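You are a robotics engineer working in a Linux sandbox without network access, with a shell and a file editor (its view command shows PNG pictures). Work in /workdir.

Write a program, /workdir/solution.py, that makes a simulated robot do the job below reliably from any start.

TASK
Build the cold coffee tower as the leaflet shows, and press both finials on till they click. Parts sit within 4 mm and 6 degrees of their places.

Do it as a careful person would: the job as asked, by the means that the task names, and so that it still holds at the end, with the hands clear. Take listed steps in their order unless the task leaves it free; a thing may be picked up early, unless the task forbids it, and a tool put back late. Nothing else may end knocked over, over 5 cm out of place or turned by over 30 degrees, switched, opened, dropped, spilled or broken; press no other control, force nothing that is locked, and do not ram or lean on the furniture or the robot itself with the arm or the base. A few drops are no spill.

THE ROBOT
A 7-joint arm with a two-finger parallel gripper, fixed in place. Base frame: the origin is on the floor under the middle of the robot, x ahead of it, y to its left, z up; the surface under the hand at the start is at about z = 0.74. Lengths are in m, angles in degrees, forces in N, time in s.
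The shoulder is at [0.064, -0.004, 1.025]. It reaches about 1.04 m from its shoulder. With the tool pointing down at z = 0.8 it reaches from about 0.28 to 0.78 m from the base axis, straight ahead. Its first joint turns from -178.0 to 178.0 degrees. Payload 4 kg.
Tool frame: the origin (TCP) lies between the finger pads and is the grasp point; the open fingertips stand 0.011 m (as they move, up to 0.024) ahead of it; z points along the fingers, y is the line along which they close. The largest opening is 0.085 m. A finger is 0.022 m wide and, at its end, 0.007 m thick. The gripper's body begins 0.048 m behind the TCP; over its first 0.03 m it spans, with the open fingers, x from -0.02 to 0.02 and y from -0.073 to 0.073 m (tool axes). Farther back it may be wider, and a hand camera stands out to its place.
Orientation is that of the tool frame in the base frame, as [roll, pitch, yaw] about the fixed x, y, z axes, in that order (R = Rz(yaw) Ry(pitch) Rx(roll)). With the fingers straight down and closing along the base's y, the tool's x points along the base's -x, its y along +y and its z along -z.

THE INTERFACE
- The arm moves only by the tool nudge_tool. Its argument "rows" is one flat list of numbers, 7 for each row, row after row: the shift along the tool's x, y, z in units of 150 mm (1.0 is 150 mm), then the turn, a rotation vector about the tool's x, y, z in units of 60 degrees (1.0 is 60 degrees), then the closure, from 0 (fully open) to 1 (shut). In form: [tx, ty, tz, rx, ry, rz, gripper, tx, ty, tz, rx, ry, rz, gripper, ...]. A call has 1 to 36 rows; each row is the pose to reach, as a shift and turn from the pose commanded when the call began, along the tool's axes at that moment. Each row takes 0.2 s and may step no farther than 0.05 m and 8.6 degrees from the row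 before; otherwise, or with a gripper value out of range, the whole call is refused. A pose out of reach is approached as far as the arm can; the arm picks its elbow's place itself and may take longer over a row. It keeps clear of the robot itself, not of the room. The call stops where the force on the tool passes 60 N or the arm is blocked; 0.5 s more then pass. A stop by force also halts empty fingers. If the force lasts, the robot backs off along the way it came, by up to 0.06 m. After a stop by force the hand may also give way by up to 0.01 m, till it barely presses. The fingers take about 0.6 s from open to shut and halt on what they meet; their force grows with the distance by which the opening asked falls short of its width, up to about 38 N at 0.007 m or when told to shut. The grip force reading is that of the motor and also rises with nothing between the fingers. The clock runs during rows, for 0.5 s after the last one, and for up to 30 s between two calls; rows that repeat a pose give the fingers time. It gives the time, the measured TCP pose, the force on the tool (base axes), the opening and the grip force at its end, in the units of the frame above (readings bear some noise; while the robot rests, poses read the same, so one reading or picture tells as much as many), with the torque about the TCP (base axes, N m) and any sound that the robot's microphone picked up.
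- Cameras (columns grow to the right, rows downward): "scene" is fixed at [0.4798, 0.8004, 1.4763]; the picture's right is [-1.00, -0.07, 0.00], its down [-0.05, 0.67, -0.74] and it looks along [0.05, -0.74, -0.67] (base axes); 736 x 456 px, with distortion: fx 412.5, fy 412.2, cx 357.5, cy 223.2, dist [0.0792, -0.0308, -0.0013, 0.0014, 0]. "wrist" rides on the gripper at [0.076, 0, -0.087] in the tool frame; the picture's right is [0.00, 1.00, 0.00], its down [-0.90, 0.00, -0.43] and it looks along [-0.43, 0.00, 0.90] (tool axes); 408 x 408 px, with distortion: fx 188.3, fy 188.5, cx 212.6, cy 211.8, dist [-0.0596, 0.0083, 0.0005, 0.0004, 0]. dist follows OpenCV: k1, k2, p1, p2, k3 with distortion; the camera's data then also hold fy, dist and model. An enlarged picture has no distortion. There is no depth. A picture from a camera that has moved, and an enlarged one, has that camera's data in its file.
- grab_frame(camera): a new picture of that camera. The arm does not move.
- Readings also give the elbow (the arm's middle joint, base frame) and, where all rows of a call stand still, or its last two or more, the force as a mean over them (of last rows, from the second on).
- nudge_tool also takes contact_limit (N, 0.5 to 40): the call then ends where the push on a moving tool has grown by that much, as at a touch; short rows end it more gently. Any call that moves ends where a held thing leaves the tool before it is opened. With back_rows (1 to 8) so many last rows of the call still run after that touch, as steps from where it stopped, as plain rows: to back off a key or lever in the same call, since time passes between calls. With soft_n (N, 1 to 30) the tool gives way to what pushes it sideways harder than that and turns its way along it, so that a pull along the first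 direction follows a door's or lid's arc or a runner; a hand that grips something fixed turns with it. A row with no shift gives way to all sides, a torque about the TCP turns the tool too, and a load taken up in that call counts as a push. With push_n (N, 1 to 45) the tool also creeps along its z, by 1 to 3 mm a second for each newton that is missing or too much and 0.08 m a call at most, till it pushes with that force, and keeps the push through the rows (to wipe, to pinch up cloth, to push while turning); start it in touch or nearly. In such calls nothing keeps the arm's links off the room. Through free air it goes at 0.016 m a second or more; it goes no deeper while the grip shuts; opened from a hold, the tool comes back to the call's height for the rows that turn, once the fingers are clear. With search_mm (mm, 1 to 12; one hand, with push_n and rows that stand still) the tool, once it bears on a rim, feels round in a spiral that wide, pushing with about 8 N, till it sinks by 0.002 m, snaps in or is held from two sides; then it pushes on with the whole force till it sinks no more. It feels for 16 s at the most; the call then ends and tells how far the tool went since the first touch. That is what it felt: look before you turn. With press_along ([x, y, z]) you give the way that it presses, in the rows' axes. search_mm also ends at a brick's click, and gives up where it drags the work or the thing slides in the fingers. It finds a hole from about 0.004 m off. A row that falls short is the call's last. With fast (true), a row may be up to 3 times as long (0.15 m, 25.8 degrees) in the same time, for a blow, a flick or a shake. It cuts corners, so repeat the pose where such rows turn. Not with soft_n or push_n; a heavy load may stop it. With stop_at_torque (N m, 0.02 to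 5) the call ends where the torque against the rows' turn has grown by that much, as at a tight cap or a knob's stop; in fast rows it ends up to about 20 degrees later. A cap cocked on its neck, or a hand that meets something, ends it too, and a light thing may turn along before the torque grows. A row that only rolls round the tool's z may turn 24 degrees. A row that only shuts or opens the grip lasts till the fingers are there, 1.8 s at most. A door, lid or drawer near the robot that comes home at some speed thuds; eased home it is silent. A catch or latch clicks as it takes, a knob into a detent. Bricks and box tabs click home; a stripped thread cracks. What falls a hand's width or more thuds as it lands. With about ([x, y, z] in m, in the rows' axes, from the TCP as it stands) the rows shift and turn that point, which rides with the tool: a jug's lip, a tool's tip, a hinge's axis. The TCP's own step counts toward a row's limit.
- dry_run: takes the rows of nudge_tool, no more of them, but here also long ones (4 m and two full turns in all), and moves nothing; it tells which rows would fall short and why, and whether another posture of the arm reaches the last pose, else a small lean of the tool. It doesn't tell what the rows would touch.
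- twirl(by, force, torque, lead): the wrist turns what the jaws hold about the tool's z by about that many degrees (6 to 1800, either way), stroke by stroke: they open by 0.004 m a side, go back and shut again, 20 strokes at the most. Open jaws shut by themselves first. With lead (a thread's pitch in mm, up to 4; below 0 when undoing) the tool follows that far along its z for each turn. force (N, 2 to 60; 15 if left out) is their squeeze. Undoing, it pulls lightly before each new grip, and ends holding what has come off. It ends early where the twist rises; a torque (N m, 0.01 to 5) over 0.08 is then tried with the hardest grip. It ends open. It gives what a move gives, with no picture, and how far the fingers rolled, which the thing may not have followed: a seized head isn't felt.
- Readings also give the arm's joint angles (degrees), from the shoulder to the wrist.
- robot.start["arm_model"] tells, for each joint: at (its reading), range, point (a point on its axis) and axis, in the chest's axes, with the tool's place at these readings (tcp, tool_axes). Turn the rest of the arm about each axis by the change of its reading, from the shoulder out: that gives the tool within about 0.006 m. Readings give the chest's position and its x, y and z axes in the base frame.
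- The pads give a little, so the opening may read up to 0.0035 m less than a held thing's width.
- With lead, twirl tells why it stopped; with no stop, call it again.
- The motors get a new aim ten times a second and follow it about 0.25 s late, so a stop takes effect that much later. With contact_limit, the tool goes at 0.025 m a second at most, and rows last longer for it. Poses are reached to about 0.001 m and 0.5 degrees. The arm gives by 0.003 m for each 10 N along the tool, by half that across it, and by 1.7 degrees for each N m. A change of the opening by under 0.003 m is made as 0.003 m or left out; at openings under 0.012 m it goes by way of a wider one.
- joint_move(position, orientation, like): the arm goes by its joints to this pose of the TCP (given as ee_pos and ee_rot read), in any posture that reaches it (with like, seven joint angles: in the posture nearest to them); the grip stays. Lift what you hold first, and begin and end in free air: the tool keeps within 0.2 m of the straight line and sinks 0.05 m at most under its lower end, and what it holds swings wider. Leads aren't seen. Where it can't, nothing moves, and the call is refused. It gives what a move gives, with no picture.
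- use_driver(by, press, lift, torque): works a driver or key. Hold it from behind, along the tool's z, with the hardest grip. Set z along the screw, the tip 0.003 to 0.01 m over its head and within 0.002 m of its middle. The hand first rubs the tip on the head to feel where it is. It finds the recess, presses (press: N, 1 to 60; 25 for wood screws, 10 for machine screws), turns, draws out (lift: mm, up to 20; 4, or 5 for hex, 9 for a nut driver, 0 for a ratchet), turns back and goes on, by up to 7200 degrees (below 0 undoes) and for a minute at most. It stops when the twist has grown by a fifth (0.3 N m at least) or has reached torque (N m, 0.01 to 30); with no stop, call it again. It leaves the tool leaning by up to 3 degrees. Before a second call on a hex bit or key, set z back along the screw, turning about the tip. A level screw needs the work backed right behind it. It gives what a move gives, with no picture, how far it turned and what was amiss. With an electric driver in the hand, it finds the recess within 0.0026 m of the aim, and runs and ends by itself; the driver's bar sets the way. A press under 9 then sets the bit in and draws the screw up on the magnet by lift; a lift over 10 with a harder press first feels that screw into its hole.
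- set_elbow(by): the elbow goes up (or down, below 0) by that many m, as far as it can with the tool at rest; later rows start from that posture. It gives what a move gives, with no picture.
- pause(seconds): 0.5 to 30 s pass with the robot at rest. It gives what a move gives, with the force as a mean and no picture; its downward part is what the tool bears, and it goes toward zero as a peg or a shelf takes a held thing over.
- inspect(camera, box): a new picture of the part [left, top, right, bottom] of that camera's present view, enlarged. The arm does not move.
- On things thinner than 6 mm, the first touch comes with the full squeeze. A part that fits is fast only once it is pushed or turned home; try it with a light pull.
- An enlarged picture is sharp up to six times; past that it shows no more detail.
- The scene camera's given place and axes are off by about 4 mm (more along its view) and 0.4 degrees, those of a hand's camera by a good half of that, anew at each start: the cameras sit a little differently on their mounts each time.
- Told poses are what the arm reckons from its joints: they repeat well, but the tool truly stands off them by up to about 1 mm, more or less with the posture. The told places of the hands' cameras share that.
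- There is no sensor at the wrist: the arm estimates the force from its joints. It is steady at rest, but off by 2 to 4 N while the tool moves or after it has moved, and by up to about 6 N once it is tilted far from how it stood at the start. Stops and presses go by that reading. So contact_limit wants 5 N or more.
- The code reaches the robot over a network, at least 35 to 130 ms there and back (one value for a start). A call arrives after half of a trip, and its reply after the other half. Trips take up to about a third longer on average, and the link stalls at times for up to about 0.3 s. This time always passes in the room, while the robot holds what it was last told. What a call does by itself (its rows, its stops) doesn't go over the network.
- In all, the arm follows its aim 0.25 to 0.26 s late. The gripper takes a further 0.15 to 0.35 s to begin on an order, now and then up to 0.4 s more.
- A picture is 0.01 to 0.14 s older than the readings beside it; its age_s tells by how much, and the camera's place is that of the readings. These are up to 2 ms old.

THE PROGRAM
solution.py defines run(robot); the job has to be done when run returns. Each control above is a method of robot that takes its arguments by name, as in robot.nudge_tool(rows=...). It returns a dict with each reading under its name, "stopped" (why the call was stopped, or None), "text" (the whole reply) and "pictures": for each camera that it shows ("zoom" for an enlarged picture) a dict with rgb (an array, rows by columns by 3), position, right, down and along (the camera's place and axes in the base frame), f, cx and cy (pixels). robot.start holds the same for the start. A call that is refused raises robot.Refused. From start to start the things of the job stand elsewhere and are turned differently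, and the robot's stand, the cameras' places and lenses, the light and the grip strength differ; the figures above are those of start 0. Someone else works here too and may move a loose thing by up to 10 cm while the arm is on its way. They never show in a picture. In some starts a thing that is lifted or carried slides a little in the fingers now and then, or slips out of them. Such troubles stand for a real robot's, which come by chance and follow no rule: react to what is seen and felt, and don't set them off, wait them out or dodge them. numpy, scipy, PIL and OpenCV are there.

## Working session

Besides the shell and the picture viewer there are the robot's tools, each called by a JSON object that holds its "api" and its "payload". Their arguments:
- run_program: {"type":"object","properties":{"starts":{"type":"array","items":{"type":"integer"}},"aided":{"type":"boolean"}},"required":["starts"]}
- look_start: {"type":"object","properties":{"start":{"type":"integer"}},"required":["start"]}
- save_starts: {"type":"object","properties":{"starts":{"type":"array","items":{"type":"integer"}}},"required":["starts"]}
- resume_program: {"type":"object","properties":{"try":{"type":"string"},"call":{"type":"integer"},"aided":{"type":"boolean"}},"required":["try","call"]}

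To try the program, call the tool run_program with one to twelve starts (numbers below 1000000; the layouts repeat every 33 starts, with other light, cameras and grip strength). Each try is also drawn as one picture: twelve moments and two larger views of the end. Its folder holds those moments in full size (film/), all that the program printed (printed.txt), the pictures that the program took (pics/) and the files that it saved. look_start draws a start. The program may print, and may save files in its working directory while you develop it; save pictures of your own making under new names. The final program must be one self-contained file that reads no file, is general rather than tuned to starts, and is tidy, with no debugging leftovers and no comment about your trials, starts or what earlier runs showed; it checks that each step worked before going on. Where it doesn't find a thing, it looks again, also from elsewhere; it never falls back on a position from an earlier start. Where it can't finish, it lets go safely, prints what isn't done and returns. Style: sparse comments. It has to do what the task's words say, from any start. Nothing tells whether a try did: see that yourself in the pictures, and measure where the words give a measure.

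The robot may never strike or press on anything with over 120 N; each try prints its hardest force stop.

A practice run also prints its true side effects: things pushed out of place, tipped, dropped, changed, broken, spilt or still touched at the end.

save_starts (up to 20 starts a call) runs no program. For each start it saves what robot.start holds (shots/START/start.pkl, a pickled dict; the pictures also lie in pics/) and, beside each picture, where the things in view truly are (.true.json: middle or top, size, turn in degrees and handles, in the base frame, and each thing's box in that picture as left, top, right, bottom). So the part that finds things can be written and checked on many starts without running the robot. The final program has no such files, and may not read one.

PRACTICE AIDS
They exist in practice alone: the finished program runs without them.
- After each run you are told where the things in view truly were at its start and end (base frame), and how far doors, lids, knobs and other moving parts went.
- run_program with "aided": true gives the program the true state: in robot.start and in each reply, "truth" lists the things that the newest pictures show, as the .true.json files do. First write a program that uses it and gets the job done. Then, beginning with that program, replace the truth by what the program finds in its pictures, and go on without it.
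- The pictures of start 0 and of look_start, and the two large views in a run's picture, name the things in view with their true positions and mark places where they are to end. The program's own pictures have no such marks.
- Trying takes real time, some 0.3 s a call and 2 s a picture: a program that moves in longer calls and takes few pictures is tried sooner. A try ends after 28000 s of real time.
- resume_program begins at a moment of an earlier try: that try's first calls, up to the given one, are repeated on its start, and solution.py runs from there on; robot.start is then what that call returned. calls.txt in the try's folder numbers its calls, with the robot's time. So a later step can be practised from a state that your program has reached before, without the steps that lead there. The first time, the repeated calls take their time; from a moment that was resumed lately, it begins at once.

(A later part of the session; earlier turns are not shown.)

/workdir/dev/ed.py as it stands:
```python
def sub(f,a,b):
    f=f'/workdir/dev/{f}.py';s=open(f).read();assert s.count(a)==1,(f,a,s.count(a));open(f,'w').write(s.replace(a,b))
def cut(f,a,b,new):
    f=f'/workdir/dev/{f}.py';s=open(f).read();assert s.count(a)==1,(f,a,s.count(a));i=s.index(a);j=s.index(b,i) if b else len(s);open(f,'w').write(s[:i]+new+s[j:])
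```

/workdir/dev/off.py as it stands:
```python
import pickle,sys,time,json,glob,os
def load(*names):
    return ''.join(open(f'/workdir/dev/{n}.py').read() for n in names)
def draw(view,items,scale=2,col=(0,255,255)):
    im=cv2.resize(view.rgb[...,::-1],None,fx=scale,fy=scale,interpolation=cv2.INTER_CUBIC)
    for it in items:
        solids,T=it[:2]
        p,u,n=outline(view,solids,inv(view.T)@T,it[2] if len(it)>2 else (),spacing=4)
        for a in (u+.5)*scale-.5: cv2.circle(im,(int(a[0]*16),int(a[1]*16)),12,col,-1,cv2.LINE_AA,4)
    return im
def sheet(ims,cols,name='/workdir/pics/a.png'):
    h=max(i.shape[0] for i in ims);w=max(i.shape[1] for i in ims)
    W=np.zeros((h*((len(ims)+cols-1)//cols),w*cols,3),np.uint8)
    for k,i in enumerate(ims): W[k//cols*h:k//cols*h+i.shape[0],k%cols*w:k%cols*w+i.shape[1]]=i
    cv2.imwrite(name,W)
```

{"api": "run_program", "payload": {"starts": [0,1,2,8], "aided": true}}

```text
start 0: the program ran to its end; ended at 801 s after 595 calls; force stops 0; side effects: none; picture: runs/015_start0/film.png
truly, at the start (base frame, m): tower base middle [0.542, -0.046, 0.76], turned -9.0 degrees; medium post middle [0.647, 0.235, 0.812], turned -90.0 degrees; medium post middle [0.647, 0.185, 0.812], turned -90.0 degrees; tower shelf middle [0.498, 0.133, 0.746], turned -165.0 degrees; short post middle [0.541, 0.339, 0.792], turned 34.0 degrees; short post middle [0.739, 0.103, 0.78], turned 125.0 degrees; tower shelf middle [0.446, 0.248, 0.746], turned -14.0 degrees; long post middle [0.646, 0.335, 0.824], turned -90.0 degrees; long post middle [0.647, 0.285, 0.824], turned -90.0 degrees; tower shelf middle [0.501, 0.347, 0.746], turned -3.0 degrees; small carafe middle [0.454, -0.193, 0.776], turned 86.0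 degrees; china funnel middle [0.686, -0.52, 0.766], turned 62.0 degrees; amber beaker middle [0.735, -0.358, 0.778], turned 59.0 degrees; grounds basket middle [0.402, -0.354, 0.768], turned -168.0 degrees; spreader disc middle [0.544, -0.482, 0.748], turned -54.0 degrees; drip valve middle [0.547, -0.268, 0.764], turned 29.0 degrees
truly, at the end (base frame, m): tower base middle [0.542, -0.046, 0.76], turned -9.0 degrees; medium post middle [0.473, -0.036, 0.822], turned -169.0 degrees; medium post middle [0.611, -0.057, 0.822], turned -126.0 degrees; tower shelf middle [0.542, -0.046, 0.858], turned 171.0 degrees; short post middle [0.611, -0.057, 0.904], turned -15.0 degrees; short post middle [0.473, -0.036, 0.904], turned 134.0 degrees; tower shelf middle [0.542, -0.047, 0.92], turned -8.0 degrees; long post middle [0.473, -0.036, 0.998], turned -97.0 degrees; long post middle [0.611, -0.057, 0.998], turned -98.0 degrees; tower shelf middle [0.542, -0.047, 1.047], turned -9.0 degrees; small carafe middle [0.54, -0.046, 0.798], turned 96.0 degrees; china funnel middle [0.541, -0.046, 0.864], turned 60.0 degrees; amber beaker middle [0.543, -0.047, 0.949], turned 39.0 degrees; grounds basket middle [0.544, -0.047, 0.971], turned -139.0 degrees; spreader disc middle [0.544, -0.047, 1.001], turned -32.0 degrees; drip valve middle [0.543, -0.047, 1.05], turned 44.0 degrees
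finial: the arm stopped: stopped in row 7: the held thing left the tool; the commanded pose is now the measured one

start 1: the program ran to its end; ended at 993 s after 705 calls; force stops 0; side effects: none; picture: runs/015_start1/film.png
truly, at the start (base frame, m): tower base middle [0.448, -0.04, 0.76], turned -93.0 degrees; medium post middle [0.603, 0.386, 0.812], turned -96.0 degrees; medium post middle [0.599, 0.336, 0.812], turned -96.0 degrees; tower shelf middle [0.408, 0.147, 0.746], turned 15.0 degrees; short post middle [0.678, 0.467, 0.78], turned 93.0 degrees; short post middle [0.32, 0.276, 0.78], turned -43.0 degrees; tower shelf middle [0.449, 0.307, 0.746], turned 33.0 degrees; long post middle [0.613, 0.485, 0.824], turned -96.0 degrees; long post middle [0.608, 0.436, 0.824], turned -96.0 degrees; tower shelf middle [0.415, 0.469, 0.746], turned -22.0 degrees; small carafe middle [0.554, -0.289, 0.776], turned 83.0 degrees; china funnel middle [0.663, -0.029, 0.772], turned -94.0 degrees; amber beaker middle [0.318, 0.001, 0.778], turned 170.0 degrees; grounds basket middle [0.612, 0.08, 0.768], turned -22.0 degrees; spreader disc middle [0.631, -0.441, 0.748], turned 97.0 degrees; drip valve middle [0.657, -0.106, 0.769], turned 108.0 degrees
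truly, at the end (base frame, m): tower base middle [0.448, -0.04, 0.76], turned -93.0 degrees; medium post middle [0.452, 0.03, 0.822], turned -95.0 degrees; medium post middle [0.444, -0.11, 0.822], turned 172.0 degrees; tower shelf middle [0.449, -0.039, 1.047], turned -93.0 degrees; short post middle [0.444, -0.11, 0.904], turned 90.0 degrees; short post middle [0.452, 0.03, 0.904], turned -70.0 degrees; tower shelf middle [0.449, -0.04, 0.92], turned -93.0 degrees; long post middle [0.452, 0.031, 0.998], turned -91.0 degrees; long post middle [0.445, -0.11, 0.998], turned -128.0 degrees; tower shelf middle [0.448, -0.039, 0.858], turned -93.0 degrees; small carafe middle [0.449, -0.038, 0.798], turned 86.0 degrees; china funnel middle [0.449, -0.039, 0.864], turned -133.0 degrees; amber beaker middle [0.449, -0.039, 0.949], turned 161.0 degrees; grounds basket middle [0.45, -0.038, 0.971], turned -142.0 degrees; spreader disc middle [0.451, -0.038, 1.001], turned 179.0 degrees; drip valve middle [0.45, -0.04, 1.05], turned 152.0 degrees
funnel: the arm stopped: stopped in row 5: the held thing left the tool; the commanded pose is now the measured one
short post: the arm stopped: stopped in row 4: the held thing left the tool; the commanded pose is now the measured one
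basket: the arm stopped: stopped in row 6: the held thing left the tool; the commanded pose is now the measured one
disc: the disc is not where it was
long post: the arm stopped: stopped in row 17: the held thing left the tool; the commanded pose is now the measured one

start 2: the program ran to its end; ended at 831 s after 605 calls; force stops 0; side effects: none; picture: runs/015_start2/film.png
truly, at the start (base frame, m): tower base middle [0.467, -0.046, 0.76], turned -88.0 degrees; medium post middle [0.569, 0.261, 0.812], turned -78.0 degrees; medium post middle [0.58, 0.212, 0.812], turned -78.0 degrees; tower shelf middle [0.361, 0.114, 0.746], turned 3.0 degrees; short post middle [0.473, 0.452, 0.78], turned -150.0 degrees; short post middle [0.477, -0.221, 0.78], turned -19.0 degrees; tower shelf middle [0.381, 0.191, 0.746], turned 0.0 degrees; long post middle [0.549, 0.359, 0.824], turned -78.0 degrees; long post middle [0.559, 0.31, 0.824], turned -78.0 degrees; tower shelf middle [0.389, 0.296, 0.746], turned 15.0 degrees; small carafe middle [0.321, -0.017, 0.776], turned -138.0 degrees; china funnel middle [0.598, -0.039, 0.766], turned -150.0 degrees; amber beaker middle [0.595, -0.134, 0.778], turned -1.0 degrees; grounds basket middle [0.304, -0.339, 0.768], turned 172.0 degrees; spreader disc middle [0.301, -0.508, 0.748], turned -104.0 degrees; drip valve middle [0.443, -0.433, 0.764], turned -77.0 degrees
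truly, at the end (base frame, m): tower base middle [0.467, -0.046, 0.76], turned -88.0 degrees; medium post middle [0.465, 0.024, 0.822], turned -132.0 degrees; medium post middle [0.469, -0.116, 0.822], turned -93.0 degrees; tower shelf middle [0.468, -0.046, 0.92], turned -88.0 degrees; short post middle [0.465, 0.024, 0.904], turned 125.0 degrees; short post middle [0.469, -0.116, 0.904], turned 6.0 degrees; tower shelf middle [0.468, -0.045, 1.047], turned -88.0 degrees; long post middle [0.466, 0.025, 0.998], turned -89.0 degrees; long post middle [0.47, -0.116, 0.998], turned -115.0 degrees; tower shelf middle [0.467, -0.046, 0.858], turned -89.0 degrees; small carafe middle [0.467, -0.045, 0.798], turned -180.0 degrees; china funnel middle [0.466, -0.045, 0.864], turned -158.0 degrees; amber beaker middle [0.468, -0.045, 0.949], turned -10.0 degrees; grounds basket middle [0.467, -0.044, 0.971], turned -96.0 degrees; spreader disc middle [0.467, -0.044, 1.001], turned 3.0 degrees; drip valve middle [0.468, -0.045, 1.05], turned -48.0 degrees
shelf: the hand met something at the shelf

start 8: the program ran to its end; ended at 1473 s after 1083 calls; force stops 0; side effects: none; picture: runs/015_start8/film.png
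truly, at the start (base frame, m): tower base middle [0.509, 0.031, 0.76], turned 5.0 degrees; medium post middle [0.608, 0.335, 0.812], turned -87.0 degrees; medium post middle [0.61, 0.285, 0.812], turned -87.0 degrees; tower shelf middle [0.442, 0.189, 0.746], turned 2.0 degrees; short post middle [0.563, 0.3, 0.751], turned 176.0 degrees; short post middle [0.55, 0.139, 0.751], turned 119.0 degrees; tower shelf middle [0.423, 0.284, 0.746], turned 2.0 degrees; long post middle [0.603, 0.434, 0.824], turned -87.0 degrees; long post middle [0.605, 0.384, 0.824], turned -87.0 degrees; tower shelf middle [0.462, 0.379, 0.746], turned 4.0 degrees; small carafe middle [0.445, -0.293, 0.776], turned -163.0 degrees; china funnel middle [0.342, -0.275, 0.766], turned -55.0 degrees; amber beaker middle [0.469, -0.21, 0.767], turned 93.0 degrees; grounds basket middle [0.346, -0.012, 0.768], turned -114.0 degrees; spreader disc middle [0.74, -0.352, 0.748], turned -171.0 degrees; drip valve middle [0.563, -0.463, 0.764], turned 109.0 degrees
truly, at the end (base frame, m): tower base middle [0.509, 0.031, 0.76], turned 5.0 degrees; medium post middle [0.579, 0.037, 0.822], turned -149.0 degrees; medium post middle [0.439, 0.024, 0.822], turned -117.0 degrees; tower shelf middle [0.509, 0.031, 0.858], turned 6.0 degrees; short post middle [0.579, 0.037, 0.904], turned -93.0 degrees; short post middle [0.439, 0.024, 0.904], turned -106.0 degrees; tower shelf middle [0.509, 0.03, 0.92], turned 6.0 degrees; long post middle [0.579, 0.038, 0.998], turned -144.0 degrees; long post middle [0.44, 0.024, 0.998], turned -62.0 degrees; tower shelf middle [0.509, 0.031, 1.047], turned 6.0 degrees; small carafe middle [0.509, 0.031, 0.798], turned -148.0 degrees; china funnel middle [0.51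, 0.03, 0.864], turned -31.0 degrees; amber beaker middle [0.51, 0.03, 0.949], turned -61.0 degrees; grounds basket middle [0.511, 0.029, 0.971], turned -125.0 degrees; spreader disc middle [0.512, 0.029, 1.001], turned -98.0 degrees; drip valve middle [0.563, -0.463, 0.764], turned 109.0 degrees
carafe: the carafe is not where it was
medium post: something has been moved
medium post: something has been moved
finial: the arm stopped: stopped in row 5: the held thing left the tool; the commanded pose is now the measured one
finial: the finial is not to be found
finial: the finial is not to be found
finial: the finial is not to be found
finial: the finial is not to be found
finial: the finial is not to be found
finial: the finial is not to be found
finial: the finial is not to be found
Not done: finial
```

```bash
cd /workdir; for n in 0 1 2 8; do echo == $n; grep -E "TROUBLE|text|END|Trace|pressed|absent|seek|found" runs/015_start$n/log.txt | cut -c1-200; done
```

```text
== 0
529  seek ['finial'] [0.568 0.46 0.751] 0.04187999515348362
542  found finial [0.569 0.46 0.75 ] 87 0.35 3.9 0.96 6904
542  seek ['finial'] [0.634 0.453 0.751] 0.04187999515348362
554  found finial [0.634 0.453 0.75 ] 89 0.28 3.82 0.13 6916
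579  text: joints allow a turn about the tool's z of: [110.0, -270.0] | stopped in row 7: the held thing left the tool; the commanded pose is now the measured one
579 TROUBLE the arm stopped: stopped in row 7: the held thing left the tool; the commanded pose is now the measured one
580  seek ['finial'] [0.608 0.281 0.76 ] 0.16
590  found finial [0.568 0.386 0.75 ] 90 0.31 3.87 0.08 486
590  seek ['finial'] [0.568 0.386 0.751] 0.04187999515348362
602  found finial [0.567 0.386 0.751] 87 0.37 3.68 0.78 6968
640  text: joints allow a turn about the tool's z of: [110.0, -290.0] | heard: snap
640  pressed [-0.1 1.1 -0.9] [-0.9 0.6 13.8] False
680  text: joints allow a turn about the tool's z of: [140.0, -310.0] | heard: snap
680  pressed [ 0.1 -0.2 -1.1] [-0.3 -0.4 21.2] False
801 END 20 real 1604 cpu 64
== 1
206  absent? beaker [0.319 0.002 0.779] -2.13 2.64 41.0
218  text: joints allow a turn about the tool's z of: [140.0, -270.0] | stopped in row 5: the held thing left the tool; the commanded pose is now the measured one
218 TROUBLE the arm stopped: stopped in row 5: the held thing left the tool; the commanded pose is now the measured one
220  seek ['funnel'] [ 0.663 -0.029 0.76 ] 0.16
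230  found funnel [ 0.665 -0.029 0.771] 0 0.5 2.76 0.25 1985
287  text: joints allow a turn about the tool's z of: [130.0, -360.0] | stopped in row 4: the held thing left the tool; the commanded pose is now the measured one
287 TROUBLE the arm stopped: stopped in row 4: the held thing left the tool; the commanded pose is now the measured one
289  seek ['short post'] [0.321 0.276 0.76 ] 0.16
298  found short post [0.31 0.321 0.749] 90 0.45 3.38 0.3 896
298  seek ['short post'] [0.31 0.321 0.751] 0.06288261171537356
309  found short post [0.311 0.32 0.75 ] 89 0.41 3.51 0.3 7648
486  text: joints allow a turn about the tool's z of: [130.0, -290.0] | stopped in row 6: the held thing left the tool; the commanded pose is now the measured one
486 TROUBLE the arm stopped: stopped in row 6: the held thing left the tool; the commanded pose is now the measured one
487  seek ['basket'] [0.613 0.08 0.76 ] 0.16
499  found basket [ 0.584 -0.036 0.764] 83 0.42 1.69 0.99 2361
499  seek ['basket'] [ 0.584 -0.036 0.765] 0.06772978640549164
510  found basket [ 0.584 -0.036 0.765] 84 0.31 1.32 1.27 14613
564 TROUBLE the disc is not where it was
564  seek ['disc'] [ 0.633 -0.439 0.76 ] 0.16
575  found disc [ 0.589 -0.484 0.747] 1 0.55 1.91 0.19 1714
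628  text: joints allow a turn about the tool's z of: [270.0, -130.0] | heard: thud | stopped in row 17: the held thing left the tool; the commanded pose is now the measured one
628 TROUBLE the arm stopped: stopped in row 17: the held thing left the tool; the commanded pose is now the measured one
629  seek ['long post'] [ 0.55 -0.03 0.76] 0.16
640  found long post [0.583 0.031 0.813] 1 0.48 2.62 0.66 1373
748  seek ['finial'] [0.418 0.641 0.751] 0.04187999515348362
765  found finial [0.418 0.64 0.751] 90 0.39 3.83 0.11 6902
765  seek ['finial'] [0.362 0.606 0.751] 0.04187999515348362
776  found finial [0.363 0.606 0.749] 89 0.39 3.95 0.03 6870
815  text: joints allow a turn about the tool's z of: [160.0, -310.0] | heard: snap
815  pressed [ 0.4 -0.1 -2.7] [-2.9 1.7 19. ] False
859  text: joints allow a turn about the tool's z of: [340.0, -140.0] | heard: snap
859  pressed [ 0.1 0.2 -3.9] [-4.6 1.8 19.6] False
993 END 20 real 2008 cpu 87
== 2
179 TROUBLE the hand met something at the shelf
179  seek ['shelf'] [0.388 0.296 0.76 ] 0.16
188  found shelf [0.341 0.337 0.746] 0 0.61 2.97 0.77 5428
584  seek ['finial'] [0.557 0.433 0.752] 0.04187999515348362
596  found finial [0.557 0.433 0.75 ] 89 0.39 3.85 0.1 6928
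596  seek ['finial'] [0.358 0.398 0.751] 0.04187999515348362
608  found finial [0.359 0.398 0.75 ] 89 0.35 4.03 0.03 6982
648  text: joints allow a turn about the tool's z of: [340.0, -100.0] | heard: snap
648  pressed [ 0.7 -0.2 -4. ] [ 1.7 -1.4 17.8] False
690  text: joints allow a turn about the tool's z of: [340.0, -140.0] | heard: snap
690  pressed [-0.1 -0.3 -5.9] [ 2.6 -0.4 17.1] False
740  seek ['flask'] [ 0.659 -0.219 0.773] 0.07725454951624611
751  found flask [ 0.659 -0.219 0.772] 58 0.22 3.51 0.2 16577
830 END 20 real 1647 cpu 63
== 8
68 TROUBLE the carafe is not where it was
68  seek ['carafe'] [ 0.446 -0.295 0.76 ] 0.16
78  found carafe [ 0.413 -0.36 0.776] 0 0.49 2.74 0.1 2307
148  absent? flask [ 0.745 -0.285 0.78 ] -1.13 3.68 124.0
148 TROUBLE something has been moved
148  seek ['flask'] [ 0.745 -0.285 0.76 ] 0.16
162  found flask [ 0.745 -0.284 0.779] 0 0.29 3.52 0.37 3458
170  absent? flask [ 0.745 -0.284 0.78 ] -0.5 3.88 84.0
170 TROUBLE something has been moved
170  seek ['flask'] [ 0.745 -0.284 0.76 ] 0.16
186  found flask [ 0.745 -0.284 0.779] 0 0.28 3.5 0.38 3478
298  seek ['short post'] [0.564 0.299 0.751] 0.06288261171537356
307  found short post [0.564 0.299 0.75 ] 90 0.47 3.66 0.22 7741
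307  seek ['short post'] [0.55 0.138 0.751] 0.06288261171537356
321  found short post [0.55 0.138 0.75 ] 90 0.45 3.48 0.3 7753
443  seek ['beaker'] [ 0.469 -0.211 0.767] 0.07418651895221781
454  found beaker [ 0.469 -0.211 0.766] 90 0.32 3.53 0.39 15804
691  seek ['finial'] [0.283 0.345 0.751] 0.04187999515348362
704  found finial [0.283 0.345 0.75 ] 88 0.43 2.84 0.29 6805
704  seek ['finial'] [0.695 0.257 0.751] 0.04187999515348362
717  found finial [0.695 0.256 0.751] 87 0.33 3.85 1.0 6891
755  pressed [-0.4 -0.1 -4. ] [ 1.8 -1.1 12.4] False
785  text: joints allow a turn about the tool's z of: [240.0, -90.0] | heard: thud | stopped in row 5: the held thing left the tool; the commanded pose is now the measured one
785 TROUBLE the arm stopped: stopped in row 5: the held thing left the tool; the commanded pose is now the measured one
786  seek ['finial'] [0.282 0.342 0.76 ] 0.16
874 TROUBLE the finial is not to be found
874  seek ['finial'] [0.282 0.342 0.76 ] 0.16
972 TROUBLE the finial is not to be found
972  seek ['finial'] [0.282 0.342 0.76 ] 0.16
1072 TROUBLE the finial is not to be found
1072  seek ['finial'] [0.282 0.342 0.76 ] 0.16
1172 TROUBLE the finial is not to be found
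1172  seek ['finial'] [0.282 0.342 0.76 ] 0.16
1277 TROUBLE the finial is not to be found
1277  seek ['finial'] [0.282 0.342 0.76 ] 0.16
1372 TROUBLE the finial is not to be found
1372  seek ['finial'] [0.282 0.342 0.76 ] 0.16
1473 TROUBLE the finial is not to be found
1473 END 16 real 2925 cpu 136
```

View /workdir/runs/015_start0/film.png

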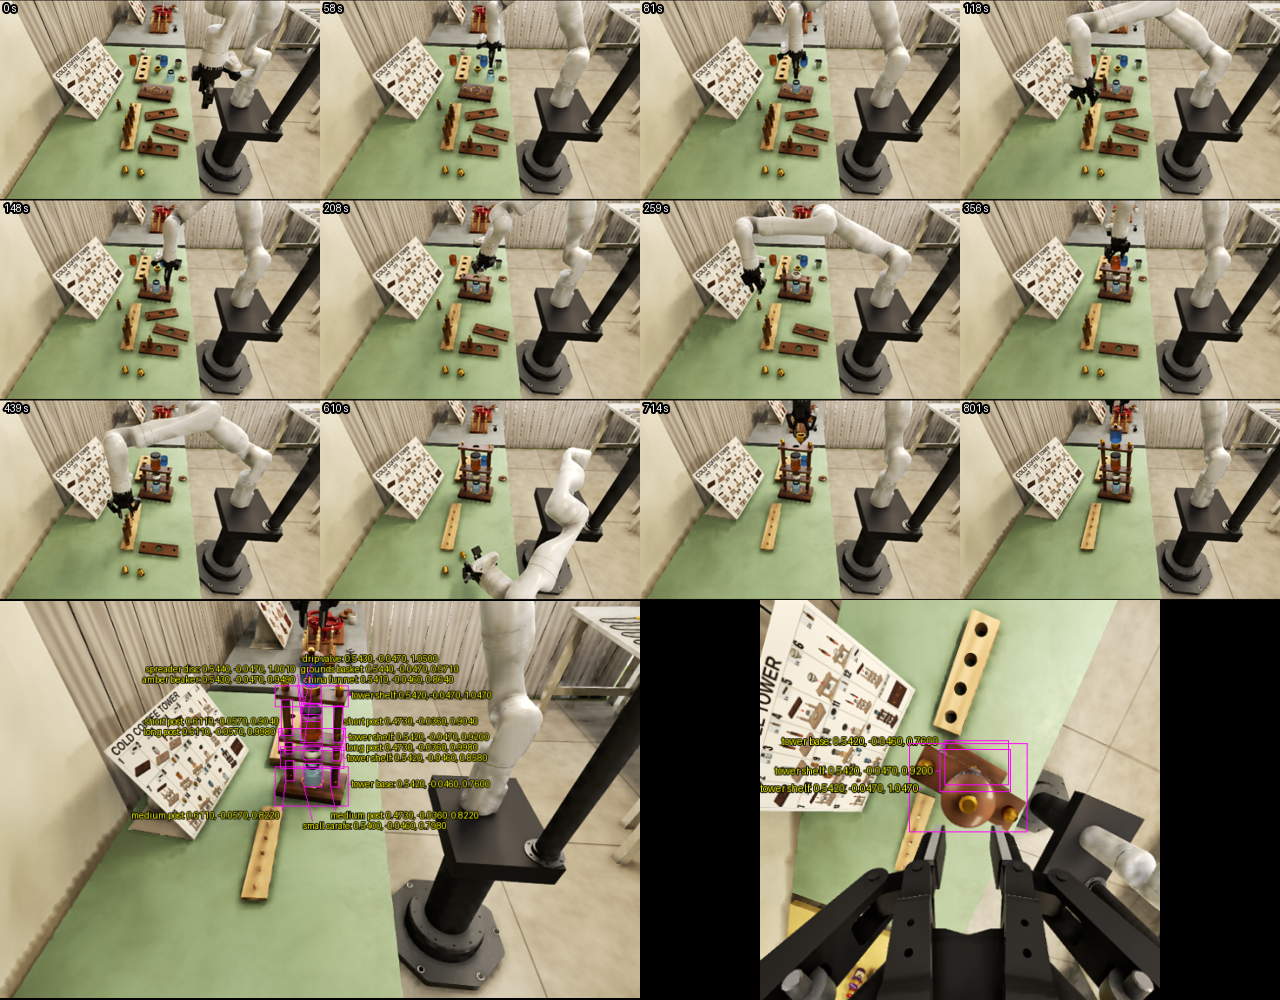

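```bash
cd /workdir
for n in 0 1 2 8; do echo == $n; grep -E "  ?(grip|inserted)" runs/015_start$n/log.txt | sed -e 's/ tilt/ t/' -e 's/-0\.0/0/g' -e 's/ 0\.0/ 0/g' | awk '{printf "%s%s", $0, ($2=="grip"?" |":"\n")}' | sed -e 's/[0-9]* *inserted//' | cut -c1-190 ; done | head -60
```

```text
== 0
70  grip s0.43 (-1.1 0 0.4 0 0.1 0) free s0.43 (-1.2 0 0.5 0 0.1 0) v15 true(-0.6 -0.2 0.4) t 1/0 | [-0.5 -0.2 -0.2] [-1.3 1.5 4. ] None
103  grip s0.39 (-0.3 0.2 -0.1 0.5 -0.4 0) free s0.40 (-0.5 0.2 0.1 0.5 -0.4 0) v19 true(0.1 0 1.2) t 1/1 | [-0.1 0.3 1.8] [-1.1 0.7 6.7] None
139  grip s0.35 (-0.2 0.1 0.4 0.1 -0.7 0) free s0.36 (-0.4 0.1 0.6 0.1 -0.9 0) v23 true(-0.1 0.4 -0.1) t 0/1 | [ 0. -0. -0.1] [-1.2 0.8 6.7] None
174  grip s0.53 (-0.6 0.1 1.0 0 -0.3 -0.1) free s0.54 (-0.7 0.1 1.3 0 -0.3 -0.1) v27 true(0.2 0.4 1.6) t 0/1 | [ 0.4 -0.1 -0.9] [-0.2 1.1 2.8] None
209  grip s0.42 (-0.2 0.1 0.4 0 -0.5 0) free s0.42 (-0.3 0.1 0.7 0 -0.8 0) v31 true(-0.7 0.3 -1.6) t 1/1 | [-1. -0.2 1.3] [0.8 0.9 6.5] None
245  grip s0.31 (-0.9 -0.1 1.3 -0.5 -0.6 0) free s0.34 (-1.7 -0.1 2.2 -0.5 -0.2 0) v35 true(0.8 0.4 0.1) t 1/1 | [ 0.5 -0.1 0.2] [-0.9 -0.2 5.3] None
278  grip s0.37 (-0.5 0 0.1 -0.1 -0.6 0) free s0.37 (-0.5 0 0.1 -0.1 -0.6 0) v39 true(0.2 0.6 0.2) t 0/0 | [-0. 0.2 -0.7] [ 0. -0.5 3.2] None
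312  grip s0.51 (-1.1 0.1 1.1 0 -0.1 0.3) free s0.51 (-1.2 0.1 1.3 0 -0.1 0.3) v43 true(0.2 -0.1 0.9) t 0/0 | [ 0.1 -0.4 -1.1] [ 1.1 -1. 3. ] None
348  grip s0.30 (-0.7 0 1.7 -0.2 -0.5 0) free s0.31 (-0.9 0 1.9 -0.1 -0.6 0) v47 true(0 0.9 1.1) t 0/0 | [ 0.4 -0.5 -1.4] [1.4 1.3 2.4] None
383  grip s0.29 (0.7 0 -0.1 0 -0.9 0) free s0.30 (-1.1 0 3.7 -0.1 -0.4 0) v51 true(-0.1 0.9 -0.5) t 1/1 | [ 0.4 -0.1 0.2] [0.3 1.2 3.8] None
423  grip s0.37 (0.0 0.1 1.2 -0.1 -0.1 0) free s0.40 (-0.1 0.1 1.9 -0.1 -0.9 0) v55 true(-0.1 0.3 1.6) t 0/0 | [-0. -0.1 -1.8] [1.9 1.3 0.8] None
455  grip s0.46 (0.6 -0.1 0.9 -0.5 -0.2 0) free s0.47 (0.4 -0.1 1.2 -0.5 -0.2 0) v59 true(0.3 0.5 0.8) t 1/0 | [-0.3 0.6 -0.5] [-0.6 0.1 4.9] None
482  grip s0.48 (0.2 -0.1 0.4 -0.6 -0.2 0) free s0.48 (0.1 -0.1 0.4 -0.6 -0.2 0) v63 true(0.4 0.3 0.9) t 0/0 | [-0.4 0.2 -0.3] [-0.2 0.4 3.6] None
517  grip s0.15 (-1.1 -1.3 0.7 0.2 -0.5 0.2) free s0.51 (-0.7 0.1 7.4 0 -0.3 0.3) v67 true(0.7 -1.6 -5.3) t 0/1 | [-0.6 -0.2 -1.1] [-0.3 0.5 2.6] None
631  grip s0.28 (0.1 0.1 0.9 -0.1 0 0) free s0.33 (-1.8 0 2.1 -0.1 3.4 0) v81 | [-0.1 0.3 5.8] [ 0.3 0.8 -2.7] touch
670  grip s0.24 (0.1 0.1 0.4 -0.1 -0.1 0) free s0.25 (-0.1 0.1 0.8 0 -0.3 0) v85 | [-0.8 -1.3 4. ] [ 1.4 -0.6 1.7] touch
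715  grip s0.42 (0.4 0.1 1.0 -0.1 0.8 0) free s0.43 (0.3 0.1 1.0 -0.1 1.2 0) v89 true(0.3 0.5 1.3) t 0/1 | [ 0.6 -0.2 -2.1] [-0.1 -0.2 -0.5] None
753  grip s0.28 (0.5 0 1.5 -0.3 -0.3 0) free s0.28 (0.5 0.1 1.6 -0.3 -0.3 0) v93 | [ 0.1 0.1 -2.2] [ 0.8 0.1 -0.2] None
790  grip s0.34 (0.6 0 0.3 -0.1 0.2 0) free s0.34 (0.6 0 0.3 -0.1 0.1 0) v97 | [ 0.2 -0.1 -2. ] [1.2 0.4 0.7] None
== 1
84  grip s0.42 (0.8 0 -0.3 0.1 0.8 0) free s0.43 (0.9 0 -0.4 0.1 0.8 0) v15 true(-0.4 0.5 0.5) t 0/1 | [-0.2 0.3 -0. ] [-3.4 -1. 5.5] None
120  grip s0.36 (0.3 -0.1 0.7 -0.4 -0.2 0) free s0.36 (0.1 -0.1 1.0 -0.4 -0.2 0) v19 true(-0.6 -0.1 0.2) t 1/1 | [-0.1 0.4 -0.5] [-3. -1.6 2.6] None
155  grip s0.36 (-0.1 -0.1 0.4 -0.1 -0.3 0) free s0.38 (-0.9 -0.1 1.1 -0.1 -0.1 0) v23 true(-0.5 -0.1 1.0) t 0/0 | [-0.2 0.1 -0.7] [-1. -1.6 3.8] None
192  grip s0.46 (-0.9 0 1.2 0 -0.3 -0.1) free s0.47 (-1.0 0 1.5 0 -0.3 -0.1) v27 true(-0.2 0 0.9) t 0/1 | [ 0.2 0.3 -1. ] [-3.3 -0.7 2.1] None
254  grip s0.31 (0.8 0.1 -0.9 0 -0.2 0) free s0.33 (1.2 0 -1.7 0 0.2 0) v35 true(-0.4 0.3 0.6) t 0/0 | [-0.1 -0.5 -0.2] [-2.5 -0.8 3. ] None
337  grip s0.38 (-0.8 0 0.5 -0.2 -0.6 0.2) free s0.41 (-0.9 0 0.8 -0.2 -0.9 0.2) v45 true(0.2 -1.4 0.5) t 0/1 | [ 0.4 0.8 -0.3] [-2.7 -0.8 4.5] None
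381  grip s0.32 (0.0 0.1 0.4 0.5 0.3 0.6) free s0.33 (-0.2 0.1 0.7 0.5 0.3 0.6) v49 true(-0.6 -0.8 -1.6) t 1/1 | [-0.5 -0.7 1.4] [-1.9 -2.3 3.2] touch
418  grip s0.46 (-0.7 0 1.2 0 -0.1 0.4) free s0.47 (-0.8 0 1.3 0 -0.1 0.4) v53 true(-1.0 0.2 0.4) t 1/0 | [-0. 0.3 -0.8] [-1.7 -1.5 2.3] None
454  grip s0.22 (-1.0 0 0.3 -0.1 -0.4 0) free s0.23 (-1.1 0 0.5 -0.1 -0.4 0) v57 true(-0.8 -0.8 1.1) t 0/0 | [ 0.2 0.1 -1. ] [-2.9 -1. 3. ] None
538  grip s0.29 (-0.5 -0.1 0.3 0 -0.7 -0.1) free s0.36 (-0.4 -0.1 -1.1 0 -3.6 -0.1) v67 true(-0.8 0.2 1.8) t 3/1 | [ 0. 0.5 -0.4] [-1.4 -0.7 4.6] None
594  grip s0.45 (-0.8 -0.1 0.2 0 -0.3 0) free s0.46 (-0.6 -0.1 0.9 0 -1.8 0) v75 true(-0.9 -0.7 0.5) t 0/0 | [-0. -0.1 -1.5] [-1.9 -0.4 2.6] None
662  grip s0.49 (-0.5 0.2 0.1 0.5 -0.8 0) free s0.50 (-0.8 0.2 0.3 0.5 -0.8 0) v83 true(-1.2 0.3 0.4) t 1/1 | [ 0.1 0.5 -0.5] [-3.1 -1.3 2.4] None
698  grip s0.45 (-0.2 0 0.3 0 -0.1 0) free s0.45 (-0.5 0 0.7 0 -0.1 0) v87 true(-1.0 -1.0 0.1) t 0/0 | [ 0. -0.7 -0. ] [-2.3 -1.3 3.9] None
735  grip s0.48 (-1.0 0 3.0 0 0.1 0) free s0.52 (-1.1 0 3.5 0 0 0) v91 true(-0.7 -0.1 0.4) t 0/0 | [-0. -0.4 -0.7] [-2.1 0.5 0.7] None
805  grip s0.31 (-0.8 -0.1 0.5 0.1 0.1 0.1) free s0.37 (-1.7 0 2.7 0.1 -1.5 0.1) v99 | [-0.2 0.1 3. ] [-1.6 0.3 1.5] touch
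851  grip s0.29 (-1.0 0 0 0 -0.5 0) free s0.32 (-2.8 0 1.1 0 1.3 0) v103 | [-0.2 -0.1 0.9] [-3.7 0.6 4.6] None
902  grip s0.48 (-1.5 0 0.5 0 0.2 0) free s0.50 (-1.8 0 0.8 0 0.3 0) v107 true(-0.8 -0.1 1.7) t 0/1 | [ 0.1 -0.8 -1.8] [-2.2 0.1 -1.6] None
943  grip s0.26 (-0.1 0 1.5 0.2 -0.2 0) free s0.27 (-0.2 0 1.7 0.2 -0.3 0) v111 | [ 0.2 -0.1 -1.4] [-2.3 0.3 -1.4] None
982  grip s0.32 (-1.1 0 0.8 0.1 -0.6 0) free s0.33 (-1.3 0 1.2 0 -0.8 0) v115 | [ 0.1 0. -1.4] [-1.1 0.7 2.6] None
== 2
82  grip s0.39 (-0.4 -0.1 0.1 -0.2 0.8 0) free s0.40 (-0.4 -0.1 0.1 -0.2 0.9 0) v15 true(0.1 -0.1 0.6) t 0/1 | [ 0.3 0.2 -0.1] [-2.6 0.3 4.7] None
115  grip s0.41 (0.8 -0.1 0.5 -0.3 -0.1 0) free s0.40 (1.1 -0.1 0.2 -0.3 -0.4 0) v19 true(0.8 -0.3 0.6) t 0/0 | [-0.1 -0.1 -0.9] [-1.1 0.7 3.2] None
148  grip s0.43 (0.2 0.1 0.5 0 -0.2 0) free s0.43 (-0.2 0.1 1.0 0 -0.1 0) v23 true(0.5 -0.8 0) t 0/1 | [ 0.7 -0.5 -0.4] [-0.3 -1.1 4.6] None
213  grip s0.48 (0.4 0 1.3 0 -0.2 0.1) free s0.49 (0.5 0 1.5 0 -0.4 0.1) v31 true(0.3 -0.7 1.4) t 0/0 | [ 0.6 0.2 -1. ] [-0.6 -0.4 0.9] None
243  grip s0.32 (0.5 0.1 0.2 0 -0.6 0) free s0.33 (0.4 0.1 0.6 0 -1.2 0) v35 true(0.5 0.5 0.5) t 0/1 | [-0.1 -0.4 0.1] [ 0.5 -0.7 4.3] None
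274  grip s0.38 (0.1 0.1 0.6 0.3 -0.6 0) free s0.38 (0.0 0.1 0.6 0.2 -0.7 0) v39 true(0.3 -0.1 0.5) t 0/1 | [-0.1 -0.3 -0.4] [-0.8 -0.1 2.2] None
314  grip s0.37 (-0.5 0 0.5 0 -0.8 0) free s0.38 (-0.7 0 0.7 0 -0.7 0) v43 true(-0.3 -1.2 0) t 0/1 | [ 0.2 -0.2 -0.3] [-0.5 -0.8 4.3] None
354  grip s0.49 (0.0 0 0.9 0 -0.1 0) free s0.49 (0.0 0 1.0 0 -0.1 0) v47 true(0.5 -1.3 1.3) t 0/0 | [ 0.8 -0.9 -1.3] [0.3 0.7 2.7] None
389  grip s0.27 (0.3 0 1.7 -0.1 -0.3 0) free s0.28 (0.1 0 2.0 -0.1 -0.3 0) v51 true(1.1 -0.4 1.1) t 0/0 | [ 0.4 0.1 -0.9] [1. 0.6 2. ] None
425  grip s0.31 (-0.4 0 0.5 -0.1 -0.6 0) free s0.33 (-0.7 -0.1 1.1 -0.1 -0.6 0) v55 true(-0.4 0 0.6) t 0/1 | [ 0.2 0.1 -0.5] [-0.8 -1.2 1.8] None
465  grip s0.29 (0.6 0 1.0 -0.1 0 0) free s0.30 (0.6 0 1.7 -0.1 -0.7 0) v59 true(0.7 -0.4 0.4) t 1/0 | [-0.4 -0.2 -1.1] [ 0.2 -0.1 0.8] None
502  grip s0.47 (-0.4 0 0.1 -0.1 -0.3 0) free s0.47 (-0.8 0 0.5 -0.1 -0.2 0) v63 true(0.8 -0.4 0.8) t 0/0 | [-0.5 -0.5 -0.3] [-0.6 -0.4 1.7] None
534  grip s0.43 (-1.2 -0.1 -0.3 -0.4 -0.5 0) free s0.45 (-1.6 -0.1 0 -0.4 -0.5 0) v67 true(0.4 -1.2 0.4) t 1/0 | [ 0.7 -0.4 -0.1] [ 0.3 -0.5 2.2] None
571  grip s0.45 (-0.9 0 1.4 0 -0.3 0.3) free s0.46 (-0.9 0 1.7 0 -0.4 0.3) v71 true(0.1 -1.4 1.2) t 0/0 | [ 0.4 -0.6 -0.9] [ 1. -1.3 3.1] None
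639  grip s0.37 (-0.4 0 0.5 0 -0.2 0) free s0.39 (-2.0 0 1.3 0 2.9 0) v79 | [ 0.2 -0.6 0.7] [ 1.3 -1. 6.1] None
683  grip s0.31 (0.4 0 0.1 0 -0.2 0) free s0.30 (0.5 0 -0.1 0 -0.4 0) v83 | [ 0.9 -0.3 0.9] [2.6 0.4 7.9] None
728  grip s0.43 (-0.8 0 1.1 0 0.5 0) free s0.45 (-1.1 0 1.3 0 0.8 0) v87 true(0.2 0 1.2) t 0/1 | [ 0.3 -0.5 -1.5] [0.6 0.1 0.5] None
783  grip s0.27 (-0.8 0 0.9 0.1 0.1 -0.2) free s0.27 (-1.0 -0.1 1.2 0.1 0.3 -0.2) v93 | [ 0.7 0.4 -1. ] [ 1. -1.5 2.2] None
820  grip s0.35 (-0.5 0 0.7 0 -0.1 0) free s0.37 (-0.7 0 1.0 0 -0.1 0) v97 | [-0.3 -0.3 -1.3] [ 0.9 0.5 -0.5] None
```

```bash
cd /workdir; f(){ awk -v a=$2 -v b=$3 '$1>=a && $1<=b' runs/015_start$1/calls_log.txt | grep -v "text: joints allow[^|]*$" | sed -e 's/joints allow[^|]*|//' -e 's/-0\.0/0/g' -e 's/\. / /g' | cut -c1-215; }; echo S8; f 8 722 786; echo S0; f 0 570 580; echo S1; f 1 214 218
```

```text
S8
723  call 12 rows {} err (-0.2 0.0 -0.1 -0.3 -0.4 -0.2) F [-1.1 1.4 0.2] gap 0.0318 q [ 12 68 -24 28 14 88 100.] [0.705 0.24 0.862]
723  view 89
723  relocate finial s0.32 [-0.5 0.5 -0 ] 1.0deg v89
725  call 4 rows {} err (0.3 -0.1 0.4 0.4 0.1 0.0) F [-0.9 -0.1 0.2] gap 0.0318 q [ 12 70 -24 33 14 81 98.] [0.699 0.249 0.807]
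726  call 1 rows {} err (0.3 0 -1.0 -0.3 -0.2 -0.1) F [-0.7 0.7 -0.1] gap 0.0318 q [ 11 69 -24 36 14 79 98.] [0.699 0.249 0.808]
726  call 1 rows {} err (-0.1 -0.1 0.8 -0.2 0.3 0.4) F [-0.6 1.2 -0.2] gap 0.0318 q [ 11 70 -24 35 14 79 98.] [0.699 0.249 0.806]
727  call 1 rows {} err (-0.1 -0.3 0.2 0.3 -0.3 0.0) F [-1.1 0.4 0.3] gap 0.0318 q [ 12 70 -24 34 14 80 98.] [0.699 0.248 0.807]
727  view 90
727  relocate finial s0.33 [ 0 -0.3 -0.2] 1.8deg v90
728  call 1 rows {} err (0.6 0.6 0.2 -0.1 0.3 -0.2) F [-1 0.3 0.7] gap 0.0318 q [ 10 71 -25 33 13 81 100.] [0.7 0.248 0.807]
729  call 1 rows {} err (0 -0.6 0.5 0.2 -0.2 -0.2) F [-1.8 0.5 -0.2] gap 0.0318 q [ 11 70 -25 33 13 81 100.] [0.7 0.247 0.806]
730  call 1 rows {} err (-0.8 0.3 -1.1 0.1 0.3 0.4) F [-1.3 -0.1 0.1] gap 0.0318 q [ 10 71 -25 33 13 81 99.] [0.701 0.246 0.808]
732  call 10 rows {'contact_limit': 8} err (-0.2 -0.1 0.0 -0.1 -0.1 -0.3) F [-1.2 0.6 1.7] gap 0.0318 q [ 11 72 -24 36 13 76 99.] [0.697 0.252 0.772]
733  call 1 rows {} err (-0.1 0 0.1 -0.1 -0.1 -0.3) F [-1 0.5 1.9] gap 0.0318 q [ 11 72 -24 36 13 76 99.] [0.697 0.252 0.772]
734  call 1 rows {} err (-0.3 -0.1 0.1 -0.2 -0.1 0.3) F [-1.5 0.5 1.9] gap 0.0318 q [ 11 72 -24 36 13 76 99.] [0.697 0.252 0.772]
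735  call 1 rows {} err (1.1 -0.1 0.1 0.3 0.1 -0.2) F [-0.7 -0.5 0.5] gap 0.0318 q [ 11 72 -24 35 13 77 99.] [0.696 0.253 0.772]
736  text: mean force: [-0.69, -0.55, 0.58] | joints allow a turn about the tool's z of: [290.0, -80.0]
736  call 1 rows {} err (-0.3 0.0 -0.2 0.0 0.0 0.0) F [-0.8 -0.6 0.8] gap 0.0218 q [ 11 72 -24 35 13 77 99.] [0.696 0.253 0.772]
738  call 6 rows {} err (-0.2 0.2 0.0 0.2 0.1 0.4) F [-2 0.3 -1.6] gap 0.0218 q [ 11 70 -25 33 13 81 99.] [0.697 0.252 0.812]
739  text: out of reach, approached as far as the arm can: row 1
739  elbow [ 14 69 -14 34 2 81 102.]
744  call 22 rows {} err (0.6 -0.3 1.9 -0.1 0.2 0.1) F [ 1.7 0.5 -2.5] gap 0.0218 q [ 60 27 14 107 58 96 43.] [0.433 0.041 1.116]
744  put c0.9 q [ 53 32 3 109 58 97 34.]
745  text: mean force: [1.93, 0.5, -2.51] | joints allow a turn about the tool's z of: [340.0, -140.0]
745  call 1 rows {} err (-0.2 0.1 -0.3 0 0 0.0) F [ 2 0.5 -2.6] gap 0.0218 q [ 60 27 14 107 58 97 43.] [0.433 0.042 1.116]
745  view 91
745  grip s0.25 (-0.5 0 0.3 0.0 0.3 -0.1) free s0.30 (0.2 0 1.0 0.0 -2.3 -0.1) v91
745  tower (0.1 -1.5 -0.5 0.1) ['(0.1 0.1 0.0 0 0.0 0.0)'] long0.42/34 shel0.48/174
747  call 4 rows {} err (0.0 0.3 0.5 0.0 -0.2 -0.1) F [ 2.4 -1.1 -1.5] gap 0.0218 q [ 60 30 13 108 57 95 40.] [0.433 0.042 1.096]
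748  call 1 rows {} err (0.0 -0.2 -0.6 0 -0.1 -0.1) F [ 2.7 -1 -1.6] gap 0.0218 q [ 60 30 13 108 57 95 40.] [0.433 0.042 1.096]
748  call 1 rows {} err (-0.1 0.4 0.5 0 0.6 0.1) F [ 2.6 -0.2 -2.2] gap 0.0218 q [ 60 29 13 108 57 95 40.] [0.434 0.042 1.096]
749  call 1 rows {} err (0.3 -0.2 -0.5 -0.1 -0.1 -0.1) F [ 2.4 -1 -3.4] gap 0.0218 q [ 60 30 13 108 57 95 40.] [0.433 0.042 1.096]
752  text:  stopped in row 11: the force on the tool changed by as much as was asked; the commanded pose now lies on the row's line, as far along as the tool got
752  call 11 rows {'contact_limit': 8} err (-3.1 -0.3 0.4 0.1 -0.4 0.1) F [ 3 1 -0.3] gap 0.0218 q [ 61 32 15 110 56 92 37.] [0.433 0.041 1.074]
752  inserted [ 0.1 -1.1 1 ] [ 3 1 -0.3] touch
755  call 10 rows {'contact_limit': 35} err (-5.8 -0.4 -1.3 0.2 -0.8 0.2) F [ 1.8 -1.1 12.4] gap 0.0218 q [ 61 33 14 110 56 92 36.] [0.433 0.042 1.069]
755  pressed [-0.4 -0.1 -4 ] [ 1.8 -1.1 12.4] False
756  call 1 rows {} err (3.3 0.4 0.4 0 0.9 0.0) F [ 1.6 -1.5 4.2] gap 0.0218 q [ 60 32 14 110 56 92 37.] [0.433 0.042 1.07 ]
758  text: mean force: [2.12, -1.33, -2.93] | joints allow a turn about the tool's z of: [340.0, -140.0]
758  call 1 rows {} err (-0.2 -0.2 -0.1 0.0 -0.1 0) F [ 2 -1.3 -3.5] gap 0.0359 q [ 60 32 14 110 56 92 37.] [0.433 0.042 1.07 ]
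759  call 5 rows {} err (2.9 0.2 0.4 0.0 0.5 -0.2) F [ 2.2 -1.4 -4.3] gap 0.0363 q [ 63 33 13 106 54 95 38.] [0.423 0.07 1.074]
761  call 5 rows {} err (-0.3 0.1 -0.4 -0.1 0.0 0.0) F [ 2.3 -0.9 -2.5] gap 0.0363 q [ 67 35 11 98 50 103 40.] [0.402 0.125 1.088]
761  view 92
761  tower (-0.5 0.6 -0.7 0) ['(0.4 -0.2 0.0 0 0.0 0.0)'] fini0.21/79 long0.29/51 shel0.54/169
761  verify s0.20 free s0.42 (-0.1 -2.1 -3.2 -1.9 0.3 0) v92
761 STEP 16 finial real 1467 cpu 64
761  take finial c4.4 lean 78 [-5 20 21.] q [ 77 39 8 116 28 28 120.]
766  call 18 rows {} err (1.1 -0.3 1.8 0.4 0.1 0) F [ 0.8 -1 -1.1] gap 0.0359 q [ 56 32 -27 111 42 53 105.] [0.255 0.35 0.857]
767  call 2 rows {} err (0.3 0.0 -1.1 -0.3 0.1 -0.1) F [-0.2 -1.5 0.3] gap 0.0363 q [ 55 32 -28 111 42 52 106.] [0.25 0.356 0.858]
767  view 93
767  relocate finial s0.44 [-0.8 -0.4 -0 ] 1.1deg v93
769  call 4 rows {} err (-0.1 -0.4 0.7 -0.1 0.1 0) F [-0.9 0.2 0.6] gap 0.0359 q [ 57 38 -22 113 47 44 102.] [0.266 0.35 0.804]
770  call 1 rows {} err (-0.6 -0.3 -0.7 0.3 -0.5 0.0) F [-0.6 0.9 -0.9] gap 0.0359 q [ 58 37 -22 114 48 44 101.] [0.266 0.35 0.806]
771  call 1 rows {} err (0.4 0.6 0.7 -0.1 0.2 -0.1) F [ 0.5 0.9 -0.3] gap 0.0359 q [ 57 38 -22 113 47 44 102.] [0.265 0.35 0.804]
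772  call 1 rows {} err (-0.7 -0.6 -0.5 0.1 0.1 0) F [ 1 -0.2 -1.7] gap 0.0359 q [ 57 38 -22 113 47 45 102.] [0.266 0.35 0.806]
772  view 94
772  relocate finial s0.42 [-0.1 -1 -0.3] 1.1deg v94
772  call 1 rows {} err (1.1 0.2 0 -0.1 -0.3 0.2) F [-0.3 0.7 -1.4] gap 0.0359 q [ 57 38 -22 113 46 45 102.] [0.265 0.35 0.805]
773  call 1 rows {} err (-0.4 0.8 0.2 0.0 0.2 0.0) F [ 0 0.3 -1.1] gap 0.0359 q [ 56 38 -23 112 46 46 103.] [0.266 0.351 0.804]
774  call 1 rows {} err (-0.4 -0.8 -0.3 0.0 0.2 0.0) F [-0.1 0.1 -1.9] gap 0.0359 q [ 56 38 -23 112 46 46 104.] [0.267 0.35 0.805]
777  call 10 rows {'contact_limit': 8} err (0.7 0.4 0.7 0.0 0.2 0.0) F [ 1.7 -0.2 0.4] gap 0.0359 q [ 57 42 -20 114 50 41 100.] [0.275 0.345 0.77 ]
778  call 1 rows {} err (0.5 0.1 -0.5 -0.1 -0.3 -0.2) F [ 0.6 0.1 -0.4] gap 0.0359 q [ 57 42 -20 114 51 40 100.] [0.275 0.345 0.772]
778  call 1 rows {} err (-0.7 -0.2 -0.2 0.1 0.3 0.2) F [ 0.7 1.3 -0.8] gap 0.0359 q [ 57 42 -20 113 50 41 100.] [0.276 0.346 0.772]
779  call 1 rows {} err (-0.6 -0.1 0.2 -0.1 -0.3 -0.2) F [-0.1 0.7 -1.3] gap 0.0359 q [ 57 42 -20 114 51 40 100.] [0.276 0.346 0.771]
780  text: mean force: [0.15, 1.18, -0.76] | joints allow a turn about the tool's z of: [360.0, -90.0]
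780  call 1 rows {} err (0.4 -0.2 -0.2 0.0 0.0 0.1) F [ 0.1 1.1 -0.3] gap 0.0218 q [ 57 42 -20 114 51 40 100.] [0.276 0.345 0.772]
782  call 6 rows {} err (-0.4 0.1 -0.2 0.4 0.1 0.2) F [ 0.4 0.2 -2.3] gap 0.0218 q [ 55 37 -23 112 46 47 105.] [0.276 0.346 0.812]
784  text: out of reach, approached as far as the arm can: row 1
784  elbow [ 61 36 -14 112 39 43 110.]
785  text:  heard: thud | stopped in row 5: the held thing left the tool; the commanded pose is now the measured one
785  call 24 rows {} err (44.8 -0.7 202.8 37.0 -56.5 -80.9) F [-0.4 0.3 -0.4] gap 0.0 q [ 56 23 -20 105 29 60 124.] [0.276 0.344 0.93 ]
785 TROUBLE the arm stopped: stopped in row 5: the held thing left the tool; the commanded pose is now the measured one
786  text: mean force: [0.13, 0.3, -0.13] | joints allow a turn about the tool's z of: [240.0, -90.0]
786  call 1 rows {} err (0 -0.1 -0.2 0.1 0.0 0.1) F [ 0.2 0.5 -0.2] gap 0.04 q [ 56 24 -20 105 29 60 124.] [0.276 0.344 0.93 ]
786  seek ['finial'] [0.282 0.342 0.76 ] 0.16
S0
570  call 10 rows {'contact_limit': 8} err (0.8 -0.4 0.2 0.1 -0.2 0) F [-0.9 -1.1 0.5] gap 0.036 q [ 22 73 -15 42 -20 72 -75.] [0.575 0.45 0.77 ]
571  call 1 rows {} err (-0.2 0.7 0.3 0.1 -0.2 0) F [-1.6 -0.3 0 ] gap 0.036 q [ 22 73 -15 42 -20 72 -75.] [0.574 0.45 0.77 ]
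572  call 1 rows {} err (-0.2 0.0 -0.3 -0.1 0.2 0.2) F [-2.2 -0.8 -0.8] gap 0.036 q [ 23 73 -14 41 -20 72 -75.] [0.575 0.45 0.771]
573  call 1 rows {} err (0.3 -0.1 -0.2 0.1 -0.2 0) F [-2.4 0.2 -0.8] gap 0.036 q [ 22 73 -15 42 -20 72 -75.] [0.575 0.45 0.77 ]
574  text: mean force: [-2.21, 0.36, -0.76] | joints allow a turn about the tool's z of: [110.0, -270.0]
574  call 1 rows {} err (0 -0.1 -0.1 0.1 0.0 0) F [-2.1 0.3 -0.8] gap 0.022 q [ 22 73 -15 42 -20 72 -75.] [0.575 0.45 0.77 ]
576  call 6 rows {} err (0.3 -0.6 0.1 0.2 -0.1 0) F [-2.5 1.2 -2.7] gap 0.022 q [ 23 70 -14 41 -20 75 -77.] [0.575 0.45 0.81 ]
577  text: out of reach, approached as far as the arm can: row 1
577  elbow [ 27 69 -1 41 -32 78 -73.]
579  text:  stopped in row 7: the held thing left the tool; the commanded pose is now the measured one
579  call 23 rows {} err (-401.4 -36.6 -161.0 5.7 -54.8 -31.4) F [-1.1 0.4 -0.6] gap 0.0 q [ 30 58 13 43 -13 89 -76.] [0.61 0.283 0.886]
579 TROUBLE the arm stopped: stopped in row 7: the held thing left the tool; the commanded pose is now the measured one
580  text: mean force: [0.12, 0.28, 0.61] | joints allow a turn about the tool's z of: [110.0, -270.0]
580  call 1 rows {} err (0 -0.5 -0.1 0.1 0.1 0.0) F [0.3 0.1 0.6] gap 0.0399 q [ 30 58 13 43 -13 89 -76.] [0.611 0.283 0.886]
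580  seek ['finial'] [0.608 0.281 0.76 ] 0.16
S1
215  call 10 rows {'contact_limit': 8} err (0.1 0.2 0.0 -0.2 0.0 0.0) F [-2.4 -1.5 1.1] gap 0.0649 q [ -4 53 -1 68 1 58 -64.] [ 0.663 029 0.802]
217  text: mean force: [-1.78, -1.67, 1.01] | joints allow a turn about the tool's z of: [140.0, -270.0]
217  call 1 rows {} err (-0.8 -0.4 0.1 0.3 0.3 0.1) F [-1.1 -1.5 0.8] gap 0.052 q [ -3 53 -1 69 1 58 -64.] [ 0.663 028 0.802]
218  text:  stopped in row 5: the held thing left the tool; the commanded pose is now the measured one
218  call 6 rows {} err (0.4 0.1 6.2 0.3 -0.1 -0.4) F [-2.2 -0.8 -2 ] gap 0.0276 q [ -4 51 -3 67 2 62 -64.] [ 0.663 029 0.836]
218 TROUBLE the arm stopped: stopped in row 5: the held thing left the tool; the commanded pose is now the measured one
```

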